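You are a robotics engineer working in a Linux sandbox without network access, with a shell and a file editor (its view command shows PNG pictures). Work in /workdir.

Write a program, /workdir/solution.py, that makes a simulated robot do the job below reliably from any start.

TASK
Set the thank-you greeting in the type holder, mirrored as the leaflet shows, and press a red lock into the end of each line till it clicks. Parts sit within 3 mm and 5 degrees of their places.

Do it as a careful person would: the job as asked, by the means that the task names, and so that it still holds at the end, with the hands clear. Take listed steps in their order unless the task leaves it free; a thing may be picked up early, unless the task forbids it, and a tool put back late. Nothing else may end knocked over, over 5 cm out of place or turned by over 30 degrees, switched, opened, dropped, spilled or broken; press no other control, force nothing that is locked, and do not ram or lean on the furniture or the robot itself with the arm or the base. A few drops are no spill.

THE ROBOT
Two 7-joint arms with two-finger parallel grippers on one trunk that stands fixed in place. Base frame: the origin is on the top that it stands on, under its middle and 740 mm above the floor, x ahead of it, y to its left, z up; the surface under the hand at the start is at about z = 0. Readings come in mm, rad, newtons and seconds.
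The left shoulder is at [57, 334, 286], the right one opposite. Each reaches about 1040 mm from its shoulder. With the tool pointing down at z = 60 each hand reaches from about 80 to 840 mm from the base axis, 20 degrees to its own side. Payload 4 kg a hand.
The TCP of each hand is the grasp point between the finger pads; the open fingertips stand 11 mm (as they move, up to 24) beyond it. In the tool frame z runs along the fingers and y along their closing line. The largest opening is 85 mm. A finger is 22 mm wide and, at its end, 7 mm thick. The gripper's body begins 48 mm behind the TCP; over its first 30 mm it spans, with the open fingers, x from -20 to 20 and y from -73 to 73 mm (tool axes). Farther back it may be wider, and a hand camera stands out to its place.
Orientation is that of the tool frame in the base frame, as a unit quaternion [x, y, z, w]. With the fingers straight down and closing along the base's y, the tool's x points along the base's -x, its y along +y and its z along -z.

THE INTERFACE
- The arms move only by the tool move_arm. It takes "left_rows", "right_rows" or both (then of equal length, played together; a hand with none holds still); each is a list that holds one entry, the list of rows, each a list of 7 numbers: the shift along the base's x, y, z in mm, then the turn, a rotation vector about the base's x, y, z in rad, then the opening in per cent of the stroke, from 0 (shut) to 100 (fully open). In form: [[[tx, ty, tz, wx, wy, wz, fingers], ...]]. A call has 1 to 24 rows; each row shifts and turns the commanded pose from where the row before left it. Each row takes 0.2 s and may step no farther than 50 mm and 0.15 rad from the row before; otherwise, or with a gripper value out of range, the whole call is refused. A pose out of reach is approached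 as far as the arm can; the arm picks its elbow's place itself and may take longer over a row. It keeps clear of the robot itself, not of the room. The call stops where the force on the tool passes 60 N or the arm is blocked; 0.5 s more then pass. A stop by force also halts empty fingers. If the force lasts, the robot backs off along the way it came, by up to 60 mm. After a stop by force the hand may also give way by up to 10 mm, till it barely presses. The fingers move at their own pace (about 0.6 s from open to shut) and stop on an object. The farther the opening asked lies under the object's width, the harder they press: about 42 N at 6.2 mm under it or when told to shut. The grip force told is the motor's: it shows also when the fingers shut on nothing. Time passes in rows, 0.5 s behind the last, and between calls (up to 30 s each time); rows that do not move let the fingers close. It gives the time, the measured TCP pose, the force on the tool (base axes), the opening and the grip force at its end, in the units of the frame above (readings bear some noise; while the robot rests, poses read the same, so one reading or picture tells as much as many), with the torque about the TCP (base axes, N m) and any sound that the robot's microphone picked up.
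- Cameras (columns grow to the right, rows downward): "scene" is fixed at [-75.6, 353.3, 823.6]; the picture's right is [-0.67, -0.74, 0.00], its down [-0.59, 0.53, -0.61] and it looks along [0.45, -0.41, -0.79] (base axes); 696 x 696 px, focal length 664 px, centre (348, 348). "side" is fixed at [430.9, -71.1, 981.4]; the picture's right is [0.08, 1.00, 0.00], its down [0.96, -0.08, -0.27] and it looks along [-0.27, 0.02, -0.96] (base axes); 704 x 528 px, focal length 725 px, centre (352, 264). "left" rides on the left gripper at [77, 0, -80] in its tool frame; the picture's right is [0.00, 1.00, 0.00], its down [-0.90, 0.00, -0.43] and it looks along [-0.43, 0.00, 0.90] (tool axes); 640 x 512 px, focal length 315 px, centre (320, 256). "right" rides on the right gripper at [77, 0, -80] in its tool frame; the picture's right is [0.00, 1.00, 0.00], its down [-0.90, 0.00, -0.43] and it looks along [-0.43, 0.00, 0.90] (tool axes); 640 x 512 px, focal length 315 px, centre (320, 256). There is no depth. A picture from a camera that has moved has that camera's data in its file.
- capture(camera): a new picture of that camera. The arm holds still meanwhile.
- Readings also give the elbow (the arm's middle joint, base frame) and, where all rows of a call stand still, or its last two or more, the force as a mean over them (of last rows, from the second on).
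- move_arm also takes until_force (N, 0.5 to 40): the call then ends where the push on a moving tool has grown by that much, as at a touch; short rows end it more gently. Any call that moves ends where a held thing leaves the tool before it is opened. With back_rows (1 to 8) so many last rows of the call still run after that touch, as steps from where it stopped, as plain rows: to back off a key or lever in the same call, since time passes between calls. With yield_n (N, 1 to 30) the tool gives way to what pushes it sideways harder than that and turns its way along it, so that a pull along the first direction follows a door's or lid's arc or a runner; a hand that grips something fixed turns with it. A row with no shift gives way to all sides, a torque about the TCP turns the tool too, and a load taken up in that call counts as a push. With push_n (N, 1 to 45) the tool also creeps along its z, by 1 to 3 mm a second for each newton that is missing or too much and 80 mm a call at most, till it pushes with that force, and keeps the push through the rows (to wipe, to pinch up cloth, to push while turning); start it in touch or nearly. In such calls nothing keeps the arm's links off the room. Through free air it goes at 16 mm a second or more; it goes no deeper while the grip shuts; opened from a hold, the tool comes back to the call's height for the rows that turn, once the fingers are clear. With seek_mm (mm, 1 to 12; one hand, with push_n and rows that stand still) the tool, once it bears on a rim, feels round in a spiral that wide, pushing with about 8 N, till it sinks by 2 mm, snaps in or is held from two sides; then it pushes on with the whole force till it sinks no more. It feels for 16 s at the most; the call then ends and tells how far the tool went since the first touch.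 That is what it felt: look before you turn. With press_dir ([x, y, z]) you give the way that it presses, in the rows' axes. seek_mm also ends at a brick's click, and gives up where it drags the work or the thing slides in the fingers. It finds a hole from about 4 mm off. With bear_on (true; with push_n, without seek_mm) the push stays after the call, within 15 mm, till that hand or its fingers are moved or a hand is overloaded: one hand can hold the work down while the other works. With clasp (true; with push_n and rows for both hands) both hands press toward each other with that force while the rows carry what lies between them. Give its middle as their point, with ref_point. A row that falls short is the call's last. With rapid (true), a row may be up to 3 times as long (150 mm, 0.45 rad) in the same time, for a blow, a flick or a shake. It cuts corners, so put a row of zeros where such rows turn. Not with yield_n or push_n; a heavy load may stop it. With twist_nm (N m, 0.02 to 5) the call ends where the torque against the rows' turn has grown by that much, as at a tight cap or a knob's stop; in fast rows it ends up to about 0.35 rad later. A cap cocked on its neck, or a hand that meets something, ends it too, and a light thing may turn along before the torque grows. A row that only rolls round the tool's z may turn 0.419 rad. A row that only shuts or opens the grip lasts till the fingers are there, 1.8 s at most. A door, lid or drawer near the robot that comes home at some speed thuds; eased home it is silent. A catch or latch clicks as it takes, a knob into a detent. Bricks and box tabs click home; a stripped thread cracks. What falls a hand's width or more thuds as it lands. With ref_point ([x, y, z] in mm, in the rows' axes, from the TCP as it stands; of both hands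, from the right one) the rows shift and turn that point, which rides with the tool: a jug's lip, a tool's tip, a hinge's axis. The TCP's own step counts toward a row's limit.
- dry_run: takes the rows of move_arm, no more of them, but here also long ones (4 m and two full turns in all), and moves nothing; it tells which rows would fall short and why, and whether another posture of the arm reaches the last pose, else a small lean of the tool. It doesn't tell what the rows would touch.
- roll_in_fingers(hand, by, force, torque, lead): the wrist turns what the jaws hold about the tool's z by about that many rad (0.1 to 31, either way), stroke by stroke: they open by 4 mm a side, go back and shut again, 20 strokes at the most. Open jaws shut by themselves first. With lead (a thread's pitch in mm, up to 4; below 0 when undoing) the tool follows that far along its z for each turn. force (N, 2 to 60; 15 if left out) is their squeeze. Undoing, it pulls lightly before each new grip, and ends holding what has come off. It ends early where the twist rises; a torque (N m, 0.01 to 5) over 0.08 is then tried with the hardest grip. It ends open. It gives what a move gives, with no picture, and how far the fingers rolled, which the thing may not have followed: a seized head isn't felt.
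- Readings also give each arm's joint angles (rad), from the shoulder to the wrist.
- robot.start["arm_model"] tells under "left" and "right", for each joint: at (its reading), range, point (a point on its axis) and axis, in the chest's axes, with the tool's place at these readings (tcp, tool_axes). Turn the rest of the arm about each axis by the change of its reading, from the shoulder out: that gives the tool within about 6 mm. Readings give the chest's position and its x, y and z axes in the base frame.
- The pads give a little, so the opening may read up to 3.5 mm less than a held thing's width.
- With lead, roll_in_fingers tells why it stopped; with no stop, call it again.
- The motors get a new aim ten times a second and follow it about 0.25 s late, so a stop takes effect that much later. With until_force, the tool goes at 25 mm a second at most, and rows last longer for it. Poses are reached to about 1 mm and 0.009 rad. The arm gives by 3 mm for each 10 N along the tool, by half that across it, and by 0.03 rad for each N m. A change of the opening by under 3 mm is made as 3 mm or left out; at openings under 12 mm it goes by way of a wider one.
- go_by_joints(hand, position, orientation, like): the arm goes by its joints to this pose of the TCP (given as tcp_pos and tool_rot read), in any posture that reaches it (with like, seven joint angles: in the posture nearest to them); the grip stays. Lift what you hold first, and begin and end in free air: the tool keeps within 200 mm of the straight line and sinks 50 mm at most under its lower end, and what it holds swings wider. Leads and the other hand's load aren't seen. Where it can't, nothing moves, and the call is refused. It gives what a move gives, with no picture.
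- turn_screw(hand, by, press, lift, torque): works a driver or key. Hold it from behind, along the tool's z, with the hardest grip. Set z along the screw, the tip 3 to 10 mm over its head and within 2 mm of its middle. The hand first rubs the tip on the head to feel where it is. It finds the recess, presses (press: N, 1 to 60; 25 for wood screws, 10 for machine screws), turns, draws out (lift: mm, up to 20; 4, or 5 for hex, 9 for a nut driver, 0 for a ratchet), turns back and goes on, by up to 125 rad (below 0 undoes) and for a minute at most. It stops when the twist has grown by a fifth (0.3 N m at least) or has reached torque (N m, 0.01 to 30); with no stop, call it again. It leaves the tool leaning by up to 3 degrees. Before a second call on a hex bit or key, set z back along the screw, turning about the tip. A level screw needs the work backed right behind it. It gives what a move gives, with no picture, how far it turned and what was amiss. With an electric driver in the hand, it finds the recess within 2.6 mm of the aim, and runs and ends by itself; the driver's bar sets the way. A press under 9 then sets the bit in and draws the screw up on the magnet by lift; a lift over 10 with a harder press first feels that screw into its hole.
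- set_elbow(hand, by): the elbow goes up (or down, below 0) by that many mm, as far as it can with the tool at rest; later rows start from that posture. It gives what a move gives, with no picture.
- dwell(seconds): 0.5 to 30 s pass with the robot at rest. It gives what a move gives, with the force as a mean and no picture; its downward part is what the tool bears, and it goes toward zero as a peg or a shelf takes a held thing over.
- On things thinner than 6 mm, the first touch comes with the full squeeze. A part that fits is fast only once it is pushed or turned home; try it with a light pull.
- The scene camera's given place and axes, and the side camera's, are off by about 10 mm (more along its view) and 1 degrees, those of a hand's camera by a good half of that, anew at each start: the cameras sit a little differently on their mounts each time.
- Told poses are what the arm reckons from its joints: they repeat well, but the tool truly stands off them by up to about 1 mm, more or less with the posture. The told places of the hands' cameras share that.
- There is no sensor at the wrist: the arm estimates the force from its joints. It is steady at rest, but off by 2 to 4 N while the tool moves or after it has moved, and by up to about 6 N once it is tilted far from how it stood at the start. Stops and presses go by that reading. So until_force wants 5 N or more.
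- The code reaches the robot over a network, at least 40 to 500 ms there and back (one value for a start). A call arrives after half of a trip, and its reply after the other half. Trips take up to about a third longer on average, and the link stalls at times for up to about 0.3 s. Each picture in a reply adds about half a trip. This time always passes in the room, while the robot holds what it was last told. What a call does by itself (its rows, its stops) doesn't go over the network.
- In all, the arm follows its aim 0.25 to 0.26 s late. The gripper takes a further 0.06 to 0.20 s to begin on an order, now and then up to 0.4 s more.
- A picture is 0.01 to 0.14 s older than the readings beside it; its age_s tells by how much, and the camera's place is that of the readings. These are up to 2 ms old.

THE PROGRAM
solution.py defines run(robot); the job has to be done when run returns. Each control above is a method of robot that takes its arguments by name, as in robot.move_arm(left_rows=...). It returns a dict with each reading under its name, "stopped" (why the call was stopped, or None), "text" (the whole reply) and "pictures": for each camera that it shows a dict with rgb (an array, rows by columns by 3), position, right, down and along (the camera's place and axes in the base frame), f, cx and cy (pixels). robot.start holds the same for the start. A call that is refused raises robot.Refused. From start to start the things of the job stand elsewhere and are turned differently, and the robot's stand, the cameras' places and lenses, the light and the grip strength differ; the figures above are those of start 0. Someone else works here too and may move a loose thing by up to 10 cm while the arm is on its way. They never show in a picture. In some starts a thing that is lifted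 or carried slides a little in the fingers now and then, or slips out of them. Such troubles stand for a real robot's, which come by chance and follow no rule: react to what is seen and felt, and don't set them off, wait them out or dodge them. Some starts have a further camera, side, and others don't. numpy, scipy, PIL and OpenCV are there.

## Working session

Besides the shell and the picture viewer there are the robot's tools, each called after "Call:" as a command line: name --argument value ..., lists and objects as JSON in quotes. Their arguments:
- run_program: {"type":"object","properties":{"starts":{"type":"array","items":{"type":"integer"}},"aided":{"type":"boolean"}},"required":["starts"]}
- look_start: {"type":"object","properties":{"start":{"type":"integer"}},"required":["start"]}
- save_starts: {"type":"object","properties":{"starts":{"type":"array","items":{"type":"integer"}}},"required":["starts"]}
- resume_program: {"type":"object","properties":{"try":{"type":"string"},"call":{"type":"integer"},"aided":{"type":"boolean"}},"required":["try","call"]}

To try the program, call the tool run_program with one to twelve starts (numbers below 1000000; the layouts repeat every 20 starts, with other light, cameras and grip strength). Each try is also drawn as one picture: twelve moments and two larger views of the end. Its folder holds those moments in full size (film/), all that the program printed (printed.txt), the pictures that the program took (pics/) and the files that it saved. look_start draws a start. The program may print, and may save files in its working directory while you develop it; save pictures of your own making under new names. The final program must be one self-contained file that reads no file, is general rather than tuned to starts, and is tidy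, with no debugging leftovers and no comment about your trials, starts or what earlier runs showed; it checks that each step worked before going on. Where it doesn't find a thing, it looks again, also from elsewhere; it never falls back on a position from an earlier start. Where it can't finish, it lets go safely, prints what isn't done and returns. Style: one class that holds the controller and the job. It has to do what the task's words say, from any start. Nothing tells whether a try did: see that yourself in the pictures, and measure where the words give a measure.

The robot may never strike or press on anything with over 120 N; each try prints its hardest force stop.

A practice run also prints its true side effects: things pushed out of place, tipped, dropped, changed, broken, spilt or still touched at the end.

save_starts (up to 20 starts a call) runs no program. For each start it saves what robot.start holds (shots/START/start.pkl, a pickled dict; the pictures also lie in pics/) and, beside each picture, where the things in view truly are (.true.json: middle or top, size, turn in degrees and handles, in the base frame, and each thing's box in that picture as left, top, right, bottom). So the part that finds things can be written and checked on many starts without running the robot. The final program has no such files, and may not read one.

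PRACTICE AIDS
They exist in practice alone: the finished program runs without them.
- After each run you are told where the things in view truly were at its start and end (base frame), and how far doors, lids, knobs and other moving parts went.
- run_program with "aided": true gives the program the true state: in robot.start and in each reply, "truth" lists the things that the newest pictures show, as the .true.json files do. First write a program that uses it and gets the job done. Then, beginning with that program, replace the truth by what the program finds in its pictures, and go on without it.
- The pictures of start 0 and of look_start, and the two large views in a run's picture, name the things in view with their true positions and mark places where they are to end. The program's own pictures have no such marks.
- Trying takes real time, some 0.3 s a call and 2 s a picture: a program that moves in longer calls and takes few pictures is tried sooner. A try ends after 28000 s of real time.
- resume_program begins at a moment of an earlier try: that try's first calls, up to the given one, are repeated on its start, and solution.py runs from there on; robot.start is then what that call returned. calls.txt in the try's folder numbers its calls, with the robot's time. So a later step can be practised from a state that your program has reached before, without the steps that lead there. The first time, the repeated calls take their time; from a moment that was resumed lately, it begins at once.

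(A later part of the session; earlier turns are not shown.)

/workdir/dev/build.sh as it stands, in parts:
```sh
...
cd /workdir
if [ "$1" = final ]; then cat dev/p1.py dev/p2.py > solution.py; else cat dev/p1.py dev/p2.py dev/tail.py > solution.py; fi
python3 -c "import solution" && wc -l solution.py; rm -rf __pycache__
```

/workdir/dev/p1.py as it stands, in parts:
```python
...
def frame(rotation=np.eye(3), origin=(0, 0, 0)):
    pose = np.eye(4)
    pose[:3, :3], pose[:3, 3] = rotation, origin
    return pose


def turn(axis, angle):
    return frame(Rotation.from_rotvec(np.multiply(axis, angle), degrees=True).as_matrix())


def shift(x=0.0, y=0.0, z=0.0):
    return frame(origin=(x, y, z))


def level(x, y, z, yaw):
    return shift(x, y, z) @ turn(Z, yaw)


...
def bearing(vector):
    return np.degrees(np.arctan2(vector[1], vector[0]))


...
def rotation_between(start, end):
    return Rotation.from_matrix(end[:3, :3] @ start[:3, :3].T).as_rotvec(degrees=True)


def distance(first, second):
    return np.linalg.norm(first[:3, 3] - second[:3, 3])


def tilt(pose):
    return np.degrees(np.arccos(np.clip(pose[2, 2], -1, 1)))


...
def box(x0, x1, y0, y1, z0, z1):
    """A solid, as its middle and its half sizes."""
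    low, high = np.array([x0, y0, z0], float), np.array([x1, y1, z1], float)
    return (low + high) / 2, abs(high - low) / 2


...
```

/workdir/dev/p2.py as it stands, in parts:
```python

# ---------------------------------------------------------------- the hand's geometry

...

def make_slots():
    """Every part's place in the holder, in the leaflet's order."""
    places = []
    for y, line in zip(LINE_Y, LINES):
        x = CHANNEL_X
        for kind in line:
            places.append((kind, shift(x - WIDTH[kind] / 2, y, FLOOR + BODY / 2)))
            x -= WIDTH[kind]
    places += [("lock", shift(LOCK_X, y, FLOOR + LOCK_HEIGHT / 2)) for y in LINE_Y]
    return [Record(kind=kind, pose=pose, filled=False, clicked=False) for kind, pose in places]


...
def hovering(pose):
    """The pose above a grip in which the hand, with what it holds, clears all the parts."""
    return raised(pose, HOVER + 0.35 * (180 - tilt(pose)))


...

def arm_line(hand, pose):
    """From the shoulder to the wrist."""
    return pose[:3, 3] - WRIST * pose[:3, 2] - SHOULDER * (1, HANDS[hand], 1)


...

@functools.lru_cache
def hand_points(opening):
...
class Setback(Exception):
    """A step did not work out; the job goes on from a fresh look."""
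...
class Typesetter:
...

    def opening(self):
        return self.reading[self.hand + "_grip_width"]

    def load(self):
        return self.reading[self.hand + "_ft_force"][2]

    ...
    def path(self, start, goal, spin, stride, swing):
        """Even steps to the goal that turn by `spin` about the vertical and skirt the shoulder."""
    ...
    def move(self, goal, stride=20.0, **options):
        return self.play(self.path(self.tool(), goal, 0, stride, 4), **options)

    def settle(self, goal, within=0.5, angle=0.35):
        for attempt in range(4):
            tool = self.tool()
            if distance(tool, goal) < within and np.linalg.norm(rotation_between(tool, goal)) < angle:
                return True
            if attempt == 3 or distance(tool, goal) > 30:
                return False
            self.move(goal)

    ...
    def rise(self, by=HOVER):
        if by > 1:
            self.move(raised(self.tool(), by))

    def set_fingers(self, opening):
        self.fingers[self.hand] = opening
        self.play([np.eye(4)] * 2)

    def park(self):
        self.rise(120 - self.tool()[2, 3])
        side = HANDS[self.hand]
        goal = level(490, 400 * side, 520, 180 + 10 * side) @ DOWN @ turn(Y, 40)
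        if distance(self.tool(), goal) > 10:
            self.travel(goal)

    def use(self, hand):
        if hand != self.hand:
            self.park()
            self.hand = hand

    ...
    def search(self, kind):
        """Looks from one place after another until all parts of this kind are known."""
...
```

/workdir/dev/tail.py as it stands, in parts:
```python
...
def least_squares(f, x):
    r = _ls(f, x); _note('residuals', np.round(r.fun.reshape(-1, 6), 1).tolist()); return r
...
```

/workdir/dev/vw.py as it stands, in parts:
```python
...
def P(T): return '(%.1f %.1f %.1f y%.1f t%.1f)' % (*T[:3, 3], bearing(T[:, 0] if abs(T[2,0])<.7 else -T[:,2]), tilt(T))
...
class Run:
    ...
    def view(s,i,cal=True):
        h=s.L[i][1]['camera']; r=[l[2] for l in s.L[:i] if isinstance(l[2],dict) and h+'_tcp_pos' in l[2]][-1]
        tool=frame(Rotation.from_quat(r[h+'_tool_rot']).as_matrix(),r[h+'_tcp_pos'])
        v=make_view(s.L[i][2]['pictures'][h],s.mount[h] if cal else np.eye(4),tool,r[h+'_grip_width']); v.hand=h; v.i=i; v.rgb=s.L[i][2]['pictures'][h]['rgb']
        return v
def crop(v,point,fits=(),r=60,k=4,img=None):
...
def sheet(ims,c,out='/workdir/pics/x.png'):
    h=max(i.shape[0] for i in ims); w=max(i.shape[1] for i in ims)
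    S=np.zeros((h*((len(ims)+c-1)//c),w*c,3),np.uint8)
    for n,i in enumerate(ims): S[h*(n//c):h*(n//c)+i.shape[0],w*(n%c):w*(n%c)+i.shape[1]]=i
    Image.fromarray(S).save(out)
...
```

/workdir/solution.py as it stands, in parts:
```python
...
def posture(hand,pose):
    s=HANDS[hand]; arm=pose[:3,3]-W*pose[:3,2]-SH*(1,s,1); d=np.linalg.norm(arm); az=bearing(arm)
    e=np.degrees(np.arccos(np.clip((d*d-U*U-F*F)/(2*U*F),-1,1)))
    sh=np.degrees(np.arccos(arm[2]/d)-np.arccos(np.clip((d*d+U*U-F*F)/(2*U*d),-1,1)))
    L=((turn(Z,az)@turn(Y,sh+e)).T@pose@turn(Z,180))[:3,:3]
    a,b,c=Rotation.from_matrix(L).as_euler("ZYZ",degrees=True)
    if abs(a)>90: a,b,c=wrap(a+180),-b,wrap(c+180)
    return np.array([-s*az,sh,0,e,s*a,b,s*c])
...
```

View /workdir/runs/010_start11/film.png

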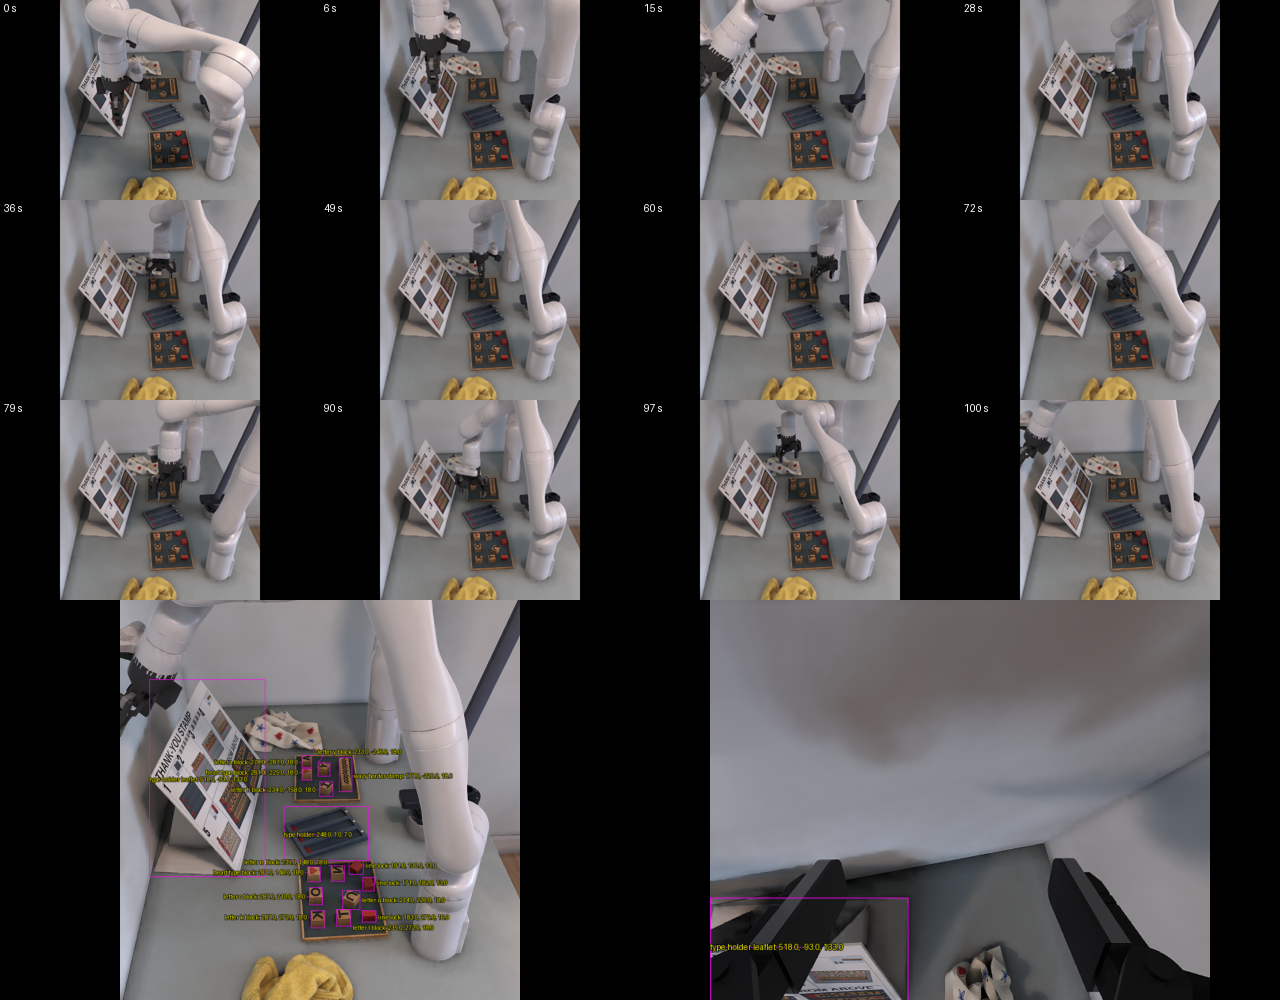

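```bash
cd /workdir && python3 - <<'E'
s=open('dev/p2.py').read()
def rep(a,b,cnt=1):
    global s
    assert s.count(a)>=1,a
    if cnt==1: assert s.count(a)==1,(s.count(a),a)
    s=s.replace(a,b)
def between(a,b,new):
    global s
    i=s.index(a); j=s.index(b,i)
    s=s[:i]+new+s[j:]

between('# ---------------------------------------------------------------- the hand\'s geometry','def make_slots','''# ---------------------------------------------------------------- the arms

# A posture is seven joint angles, counted the same way round for both arms.
HANDS = {"left": 1, "right": -1}
SHOULDERS = {hand: np.array([60.0, 330.0 * side, 285.8]) for hand, side in HANDS.items()}
SENSES = {hand: np.array([-side, 1, side, 1, side, 1, side]) for hand, side in HANDS.items()}
UPPER_ARM, FOREARM, WRIST = 420.8, 314.4, 309.5
LIMITS = np.array([174.0, 125.0, 174.0, 144.0, 174.0, 116.0, 174.0])
PARKED = np.array([10.0, -8.0, 0.0, 88.0, 0.0, 65.0, 0.0])


def tool_at(hand, posture):
    pose = shift(*SHOULDERS[hand])
    for axis, angle, length in zip((Z, Y, Z, Y, Z, Y, Z), posture,
                                   (0, UPPER_ARM, 0, FOREARM, 0, WRIST, 0)):
        pose = pose @ turn(axis, angle) @ shift(z=length)
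    return pose @ turn(Z, 180)


def posture_for(hand, pose):
    """The posture that reaches the pose with the elbow up and the forearm least twisted."""
    arm = pose[:3, 3] - WRIST * pose[:3, 2] - SHOULDERS[hand]
    reach = np.linalg.norm(arm)
    cosines = (arm[2] / reach, (reach ** 2 + UPPER_ARM ** 2 - FOREARM ** 2) / (2 * reach * UPPER_ARM),
               (reach ** 2 - UPPER_ARM ** 2 - FOREARM ** 2) / (2 * UPPER_ARM * FOREARM))
    slope, lift, elbow = np.degrees(np.arccos(np.clip(cosines, -1, 1)))
    wrist = turn(Y, lift - slope - elbow) @ turn(Z, -bearing(arm)) @ pose
    way = 1 if wrist[0, 2] >= 0 else -1
    return np.array([bearing(arm), slope - lift, 0, elbow, bearing(way * wrist[:, 2]),
                     way * tilt(wrist), bearing(way * wrist[2, :2] * (1, -1))])


def strain(posture):
    """How awkward a posture is; infinite where it leaves no room to move."""
    elbow, bend, roll = posture[3], abs(posture[5]), abs(posture[6])
    if elbow < 18 or (abs(posture) > LIMITS - (0, 0, 0, 0, 0, 3, 3)).any():
        return np.inf
    return 4 * max(0, elbow - 139, (40 - elbow) / 3) + 3 * max(0, 10 - bend) + max(0, roll - 145)


def waypoints(hand, start, goal):
    """Postures between which the joints can go straight while the TCP keeps near its line."""
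    first, last = tool_at(hand, start)[:3, 3], tool_at(hand, goal)[:3, 3]
    strays = np.array([tool_at(hand, start + share * (goal - start))[:3, 3]
                       - first - share * (last - first) for share in (0.25, 0.5, 0.75)])
    if abs(strays).max() < 20 and strays[:, 2].min() > -max(3, min(first[2], last[2]) / 10 - 8):
        return [goal]
    halfway = np.clip((start + goal) / 2, 1 - LIMITS, LIMITS - 1)
    aim = frame(tool_at(hand, halfway)[:3, :3], (first + last) / 2)

    def errors(posture):
        pose = tool_at(hand, posture)
        return np.r_[(pose - aim)[:3, 3] * (1, 1, 5), 10 * rotation_between(pose, aim),
                     (posture - halfway) * (0.3, 0.3, 10, 0.3, 1, 0.3, 0.3)]

    middle = least_squares(errors, halfway, bounds=(-LIMITS, LIMITS), xtol=1e-4).x
    return waypoints(hand, start, middle) + waypoints(hand, middle, goal)


# ---------------------------------------------------------------- the hand and its grips

DOWN, CAMERA, STROKE = turn(Y, 180), np.array([77.0, 0.0, -80.0]), 85.0
BULK = [box(38, 98, -46, 46, -115, -68), box(-46, 46, -46, 46, -360, -150)]
PAD, BITE, PLAY, GAP, HOVER = 11.0, 8.0, 3.0, 2.5, 37.0
TIP_PITCH, SET_PITCH = -30, 60
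CLICKS = ("snap", "click")


''')
between('def arm_line','@functools','')
open('dev/p2.py','w').write(s)
E
cat > /tmp/t.py <<'E'
import sys; sys.path.insert(0,'/workdir/dev')
from vw import *
import pickle,time
rng=np.random.default_rng(0)
for h in HANDS:
    for _ in range(300):
        p=level(rng.uniform(150,390),rng.uniform(-350,350),80,rng.uniform(0,360))@DOWN@turn(Y,rng.uniform(-60,60))
        q=posture_for(h,p)
        if strain(q)<np.inf: assert abs(tool_at(h,q)-p).max()<1e-6,(q,)
    print(P(tool_at(h,PARKED*(HANDS[h],1,1,1,1,1,1))))
st=pickle.load(open('shots/0/start.pkl','rb'))
for h in HANDS: print(tool_at(h,np.degrees(st[h+'_joint angles'])*SENSES[h])[:3],st[h+'_tcp_pos'])
def rnd(h,pitch):
    while True:
        p=hovering(level(rng.uniform(150,370),rng.uniform(-350,350),42,rng.uniform(0,360))@DOWN@turn(Y,rng.choice(pitch)))
        q=posture_for(h,p)
        if strain(q)<np.inf: return q
for pitch in ([0],[0,12,-24],[-30,60]):
    N=[];S=[];T=[];J3=[];t=time.time()
    for _ in range(100):
        a,b=rnd('left',pitch),rnd('left',pitch); W=[a]+waypoints('left',a,b); N.append(len(W)-1)
        Ps=[tool_at('left',u+s*(v-u)) for u,v in zip(W,W[1:]) for s in np.linspace(0,1,9)]
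        S.append(min(p[2,3] for p in Ps)-min(Ps[0][2,3],Ps[-1][2,3])); T.append(max(180-tilt(p) for p in Ps)-max(180-tilt(Ps[0]),180-tilt(Ps[-1]))); J3.append(abs(np.array(W)[:,2]).max())
    print(pitch,np.bincount(N),'sink',min(S),'tilt',max(T),'J3',max(J3),(time.time()-t)/100)
for s in range(20):
    st=pickle.load(open(f'shots/{s}/start.pkl','rb'))
    print(s,[len(waypoints(h,np.degrees(st[h+'_joint angles'])*SENSES[h],PARKED*(HANDS[h],1,1,1,1,1,1))) for h in HANDS],end='; ')
E
python3 /tmp/t.py
```

```text
(482.1 404.4 503.6 y10.0 t145.0)
(482.1 -404.4 503.6 y-10.0 t145.0)
[[ -1.    -0.     0.   480.31]
 [ -0.     1.    -0.   277.55]
 [ -0.    -0.    -1.   250.9 ]] [467.2, 277.4, 257.6]
[[  -1.      0.      0.    510.16]
 [   0.      1.     -0.   -212.36]
 [  -0.     -0.     -1.    232.82]] [500.8, -213.3, 237.6]
[0] [ 0 62 28  4  6] sink -0.422591482908274 tilt 0.05816380978905045 J3 0.001251787649075162 0.005921700000762939
[0, 12, -24] [ 0 30 41 20  9] sink -2.8905921370647434 tilt 2.0385400666481814 J3 0.08916187548756438 0.009451065063476562
[-30, 60] [ 0 13 24 11 22  2  9  7  6  2  2  2] sink -3.1294900156229915 tilt 10.76561832576985 J3 0.9552930373075238 0.026528217792510987
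0 [2, 2]; 1 [2, 2]; 2 [2, 2]; 3 [2, 3]; 4 [2, 2]; 5 [2, 2]; 6 [2, 2]; 7 [2, 2]; 8 [2, 2]; 9 [2, 2]; 10 [2, 2]; 11 [5, 2]; 12 [2, 2]; 13 [2, 2]; 14 [2, 2]; 15 [2, 2]; 16 [1, 2]; 17 [2, 2]; 18 [2, 2]; 19 [2, 2]; 
```

```bash
cd /workdir && python3 - <<'E'
s=open('dev/p2.py').read()
def between(a,b,new):
    global s
    i=s.index(a); j=s.index(b,i)
    s=s[:i]+new+s[j:]
between('    def opening(self):','    def settle(','''    def posture(self):
        return np.degrees(self.reading[self.hand + "_joint angles"]) * SENSES[self.hand]

    def opening(self):
        return self.reading[self.hand + "_grip_width"]

    def load(self):
        return self.reading[self.hand + "_ft_force"][2]

    def take_in(self, reading):
        """Notes a move's reply, and tells whether the arm went all the way."""
        self.reading = reading
        self.clicked |= any(sound in str(reading.get("heard")) for sound in CLICKS)
        if self.held and self.opening() < self.held.width - 4:
            kind, self.held = self.held.kind, None
            raise Setback(f"the {kind} slipped out of the fingers")
        return not reading["stopped"]

    def play(self, steps, **options):
        """Plays steps, each a shift and a turn, until one is stopped."""
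        fingers = 100 * self.fingers[self.hand] / STROKE
        rows = [[*map(float, step), fingers] for step in steps]
        calls = ({self.hand + "_rows": [rows[i:i + 24]]} for i in range(0, len(rows), 24))
        return all(self.take_in(self.robot.move_arm(**call, **options)) for call in calls)

    def move(self, goal, stride=20.0, **options):
        """A short, straight way."""
        tool = self.tool()
        rotation = rotation_between(tool, goal)
        count = int(max(distance(tool, goal) / stride, np.linalg.norm(rotation) / 4)) + 1
        step = np.r_[(goal - tool)[:3, 3], np.radians(rotation)] / count
        return self.play([step] * count, **options)

    def go_by_joints(self, posture):
        pose = tool_at(self.hand, posture)
        try:
            return self.take_in(self.robot.go_by_joints(
                hand=self.hand, position=pose[:3, 3].tolist(),
                orientation=Rotation.from_matrix(pose[:3, :3]).as_quat().tolist(),
                like=np.radians(posture * SENSES[self.hand]).tolist()))
        except self.robot.Refused:
            return False

    def travel(self, goal):
        """A longer way through free air; going by the joints keeps the elbow up."""
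        postures = waypoints(self.hand, self.posture(), posture_for(self.hand, goal))
        if not all(map(self.go_by_joints, postures)):
            self.misses.append(goal)
            raise Setback("the hand did not get where it was sent")

''')
between('    def set_fingers(','    def use(','''    def set_fingers(self, opening):
        if opening != self.fingers[self.hand]:
            self.fingers[self.hand] = opening
            self.play([np.zeros(6)])

    def park(self):
        self.rise(120 - self.tool()[2, 3])
        goal = tool_at(self.hand, PARKED * (HANDS[self.hand], 1, 1, 1, 1, 1, 1))
        if distance(self.tool(), goal) > 10:
            self.travel(goal)

''')
open('dev/p2.py','w').write(s)
E
cat dev/p1.py dev/p2.py > solution.py; cat >> solution.py <<'E'
def run(robot):
    import re
    t=Typesetter(robot)
    for t.hand in HANDS: t.rise(380-t.tool()[2,3])
    for t.hand in HANDS: t.park(); print(t.reading['time_s'],t.posture().round())
    t.hand='left'
    def probe(name,pose,d,n=24):
        try: t.travel(pose)
        except Setback as e: print(name,e); return
        r=robot.dry_run(left_rows=[[[*d,0,0,0,100]]*n])['text']
        m=re.search(r'row[s]? (\d+)',r)
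        print(name,'t',t.reading['time_s'],t.posture().round().astype(int).tolist(),'' if not m else pose[:3,3]+np.array(d)*int(m[1]),r[:150].replace('\n',' '))
    probe('start',level(280,0,250,120)@DOWN,(0,0,-5))
    for yaw in (0,90,180): probe('pole %d'%yaw,level(200,0,90,yaw)@DOWN,(-8,0,0))
    for y in (-60,-130,-200): probe('arm-pole %d'%y,level(200,y,90,0)@DOWN,(-8,0,0))
    for yaw in (0,90,180): probe('column %d'%yaw,level(240,-300,90,yaw)@DOWN,(-6,-1,0))
    for a in (30,60): probe('tilted out %d'%a,level(350,-60,100,180)@DOWN@turn(Y,a),(-10,0,0))
    probe('own column',level(280,200,100,-30)@DOWN@turn(Y,30),(-8,4,0))
    probe('own column',level(280,200,100,150)@DOWN@turn(Y,-30),(-8,4,0))
    probe('camera in',level(340,200,90,150)@DOWN,(-4,2,0))
    probe('camera in',level(300,0,90,120)@DOWN@turn(Y,30),(0,0,-2))
    probe('camera in',level(300,0,90,300)@DOWN@turn(Y,-30),(0,0,-2))
    t.park()
E
```

```text
(no output)
```

Call:
run_program --starts '[11]' --aided true

```text
start 11: the program ran to its end; ended at 145 s after 61 calls; force stops 0; side effects: none; picture: runs/011_start11/film.png
truly, at the start (base frame, mm): type holder middle [248.0, 1.0, 7.0], turned -159.0 degrees; letter t block middle [235.0, 272.0, 18.0], turned -90.0 degrees; letter h block middle [234.0, -158.0, 18.0], turned 146.0 degrees; letter a block middle [278.0, -287.0, 18.0], turned -93.0 degrees; letter n block middle [235.0, 148.0, 18.0], turned -90.0 degrees; letter k block middle [287.0, 272.0, 18.0], turned -90.0 degrees; heart type block middle [287.0, 148.0, 18.0], turned -90.0 degrees; letter y block middle [233.0, -245.0, 18.0], turned -113.0 degrees; letter o block middle [287.0, 210.0, 18.0], turned -90.0 degrees; letter u block middle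 [214.0, 226.0, 18.0], turned 54.0 degrees; heart type block middle [281.0, -225.0, 18.0], turned -93.0 degrees; wavy border stamp middle [177.0, -220.0, 18.0], turned -93.0 degrees; line lock middle [183.0, 272.0, 16.0], turned -90.0 degrees; line lock middle [171.0, 182.0, 13.0], turned 4.0 degrees; line lock middle [191.0, 130.0, 13.0], turned 140.0 degrees; type holder leaflet middle [499.0, -95.0, 133.0], turned -100.0 degrees
truly, at the end (base frame, mm): type holder middle [248.0, 1.0, 7.0], turned -159.0 degrees; letter t block middle [235.0, 272.0, 18.0], turned -90.0 degrees; letter h block middle [234.0, -158.0, 18.0], turned 146.0 degrees; letter a block middle [278.0, -287.0, 18.0], turned -93.0 degrees; letter n block middle [235.0, 148.0, 18.0], turned -90.0 degrees; letter k block middle [287.0, 272.0, 18.0], turned -90.0 degrees; heart type block middle [287.0, 148.0, 18.0], turned -90.0 degrees; letter y block middle [233.0, -245.0, 18.0], turned -113.0 degrees; letter o block middle [287.0, 210.0, 18.0], turned -90.0 degrees; letter u block middle [214.0, 226.0, 18.0], turned 54.0 degrees; heart type block middle [281.0, -225.0, 18.0], turned -93.0 degrees; wavy border stamp middle [177.0, -220.0, 18.0], turned -93.0 degrees; line lock middle [183.0, 272.0, 16.0], turned -90.0 degrees; line lock middle [171.0, 182.0, 13.0], turned 4.0 degrees; line lock middle [191.0, 130.0, 13.0], turned 140.0 degrees
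, 0, 33, 23] [80.  0. 90.] left hand would fall short: row 15, 16, 17, 18, 19, 20, 21, 22, 23, 24 (row 15: the arm would meet the robot's body; short by 8.0 mm and 0.0 rad; no c
pole 180 t 49.0 [-67, 26, 1, 121, -1, 33, -66] [48.  0. 90.] left hand would fall short: row 19, 20, 21, 22, 23, 24 (row 19: the arm would meet the robot's body; short by 6.0 mm and 0.0 rad; no clear posture rea
arm-pole -60 t 58.6 [-67, 31, -4, 110, 3, 39, 107] [ 40. -60.  90.] left hand would fall short: row 20, 21, 22, 23, 24 (row 20: the arm would meet the robot's body; short by 6.0 mm and 0.0 rad; no clear posture reaches
arm-pole -130 t 60.1 [-71, 38, -3, 97, 3, 46, 105]  every row is in reach
arm-pole -200 t 61.6 [-73, 45, -3, 82, 3, 54, 102]  every row is in reach
column 0 t 63.8 [-73, 59, -2, 51, 2, 70, 105] [ 210. -305.   90.] left hand would fall short: row 5, 6, 7, 8, 9, 10, 11, 12, 13, 14, 15, 16, 17, 18, 19, 20, 21, 22, 23, 24 (row 5: the arm would meet the robot's body;
column 90 t 69.2 [-74, 59, 0, 51, 0, 70, 16] [ 186. -309.   90.] left hand would fall short: row 9, 10, 11, 12, 13, 14, 15, 16, 17, 18, 19, 20, 21, 22, 23, 24 (row 9: the arm would meet the robot's body; short by 5.
column 180 t 74.5 [-74, 58, 1, 52, -1, 70, -74] [ 168. -312.   90.] left hand would fall short: row 12, 13, 14, 15, 16, 17, 18, 19, 20, 21, 22, 23, 24 (row 12: the arm would meet the robot's body; short by 4.0 mm and 0
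tilted out 30 t 79.8 [-71, 35, 1, 112, 53, 35, -115] [120. -60. 100.] left hand would fall short: row 23, 24 (row 23: the arm would meet the robot's body; short by 9.0 mm and 0.0 rad; no clear posture reaches the last po
tilted out 60 t 84.7 [-86, 49, 0, 118, 86, 61, -165] [260. -60. 100.] left hand would fall short: row 9, 10, 11, 12, 13, 14, 15, 16, 17, 18, 19, 20, 21, 22, 23, 24 (row 9: the arm would meet the robot's body; short by 10
own column t 105.0 [-23, 35, -10, 112, 5, 63, 174] [120. 280. 100.] left hand would fall short: row 20, 21, 22, 23, 24 (row 20: the arm would meet the robot's body; short by 9.0 mm and 0.0 rad; no clear posture reaches
own column t 114.5 [-30, 35, 0, 112, 0, 63, 1] [112. 284. 100.] left hand would fall short: row 21, 22, 23, 24 (row 21: joint 4 at its end (1 is at the shoulder); short by 4.0 mm and 0.0 rad; no clear posture reach
camera in t 118.0 [-25, 22, 0, 129, 0, 28, 5]  every row is in reach
camera in t 122.7 [-49, 26, -2, 141, 14, -17, -5]  every row is in reach
camera in t 132.4 [-52, 26, 3, 141, 21, -18, 169]  every row is in reach
```

```bash
cd /workdir && cat runs/011_start11/printed.txt | cut -c1-290
```

```text
16.8 [10. -8.  1. 88. -0. 65.  0.]
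25.4 [-7. -8. -2. 88. -1. 65.  0.]
start t 31.1 [-56, 16, -1, 99, 0, 65, 3]  every row is in reach
pole 0 t 38.3 [-67, 26, -1, 120, 1, 33, 112] [88.  0. 90.] left hand would fall short: row 14, 15, 16, 17, 18, 19, 20, 21, 22, 23, 24 (row 14: the arm would meet the robot's body; short by 5.0 mm and 0.0 rad; 
pole 90 t 43.7 [-67, 26, 0, 120, 0, 33, 23] [80.  0. 90.] left hand would fall short: row 15, 16, 17, 18, 19, 20, 21, 22, 23, 24 (row 15: the arm would meet the robot's body; short by 8.0 mm and 0.0 rad; no c
pole 180 t 49.0 [-67, 26, 1, 121, -1, 33, -66] [48.  0. 90.] left hand would fall short: row 19, 20, 21, 22, 23, 24 (row 19: the arm would meet the robot's body; short by 6.0 mm and 0.0 rad; no clear posture rea
arm-pole -60 t 58.6 [-67, 31, -4, 110, 3, 39, 107] [ 40. -60.  90.] left hand would fall short: row 20, 21, 22, 23, 24 (row 20: the arm would meet the robot's body; short by 6.0 mm and 0.0 rad; no clear posture reaches
arm-pole -130 t 60.1 [-71, 38, -3, 97, 3, 46, 105]  every row is in reach
arm-pole -200 t 61.6 [-73, 45, -3, 82, 3, 54, 102]  every row is in reach
column 0 t 63.8 [-73, 59, -2, 51, 2, 70, 105] [ 210. -305.   90.] left hand would fall short: row 5, 6, 7, 8, 9, 10, 11, 12, 13, 14, 15, 16, 17, 18, 19, 20, 21, 22, 23, 24 (row 5: the arm would meet the robot's body;
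column 90 t 69.2 [-74, 59, 0, 51, 0, 70, 16] [ 186. -309.   90.] left hand would fall short: row 9, 10, 11, 12, 13, 14, 15, 16, 17, 18, 19, 20, 21, 22, 23, 24 (row 9: the arm would meet the robot's body; short by 5.
column 180 t 74.5 [-74, 58, 1, 52, -1, 70, -74] [ 168. -312.   90.] left hand would fall short: row 12, 13, 14, 15, 16, 17, 18, 19, 20, 21, 22, 23, 24 (row 12: the arm would meet the robot's body; short by 4.0 mm and 0
tilted out 30 t 79.8 [-71, 35, 1, 112, 53, 35, -115] [120. -60. 100.] left hand would fall short: row 23, 24 (row 23: the arm would meet the robot's body; short by 9.0 mm and 0.0 rad; no clear posture reaches the last po
tilted out 60 t 84.7 [-86, 49, 0, 118, 86, 61, -165] [260. -60. 100.] left hand would fall short: row 9, 10, 11, 12, 13, 14, 15, 16, 17, 18, 19, 20, 21, 22, 23, 24 (row 9: the arm would meet the robot's body; short by 10
own column t 105.0 [-23, 35, -10, 112, 5, 63, 174] [120. 280. 100.] left hand would fall short: row 20, 21, 22, 23, 24 (row 20: the arm would meet the robot's body; short by 9.0 mm and 0.0 rad; no clear posture reaches
own column t 114.5 [-30, 35, 0, 112, 0, 63, 1] [112. 284. 100.] left hand would fall short: row 21, 22, 23, 24 (row 21: joint 4 at its end (1 is at the shoulder); short by 4.0 mm and 0.0 rad; no clear posture reach
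camera in t 118.0 [-25, 22, 0, 129, 0, 28, 5]  every row is in reach
camera in t 122.7 [-49, 26, -2, 141, 14, -17, -5]  every row is in reach
camera in t 132.4 [-52, 26, 3, 141, 21, -18, 169]  every row is in reach
```

```bash
cd /workdir && cat > /tmp/t.py <<'E'
import sys; sys.path.insert(0,'/workdir/dev')
from vw import *
ims=[]
for run,ids,pt in (('9.2',(131,140,143),(232,112,18)),('9.3',(167,170,173),(221,-22,12))):
    R=Run(run)
    for i in ids:
        i=max(c for c in R.caps if c<=i); v=R.view(i)
        ims.append(crop(v,pt,r=50,k=2)); ims.append(crop(v,pt,r=50,k=2,img=np.dstack([v.red,v.wood,0*v.red]).astype(np.uint8)*255))
sheet(ims,6)
E
python3 /tmp/t.py
```

```text
(no output)
```

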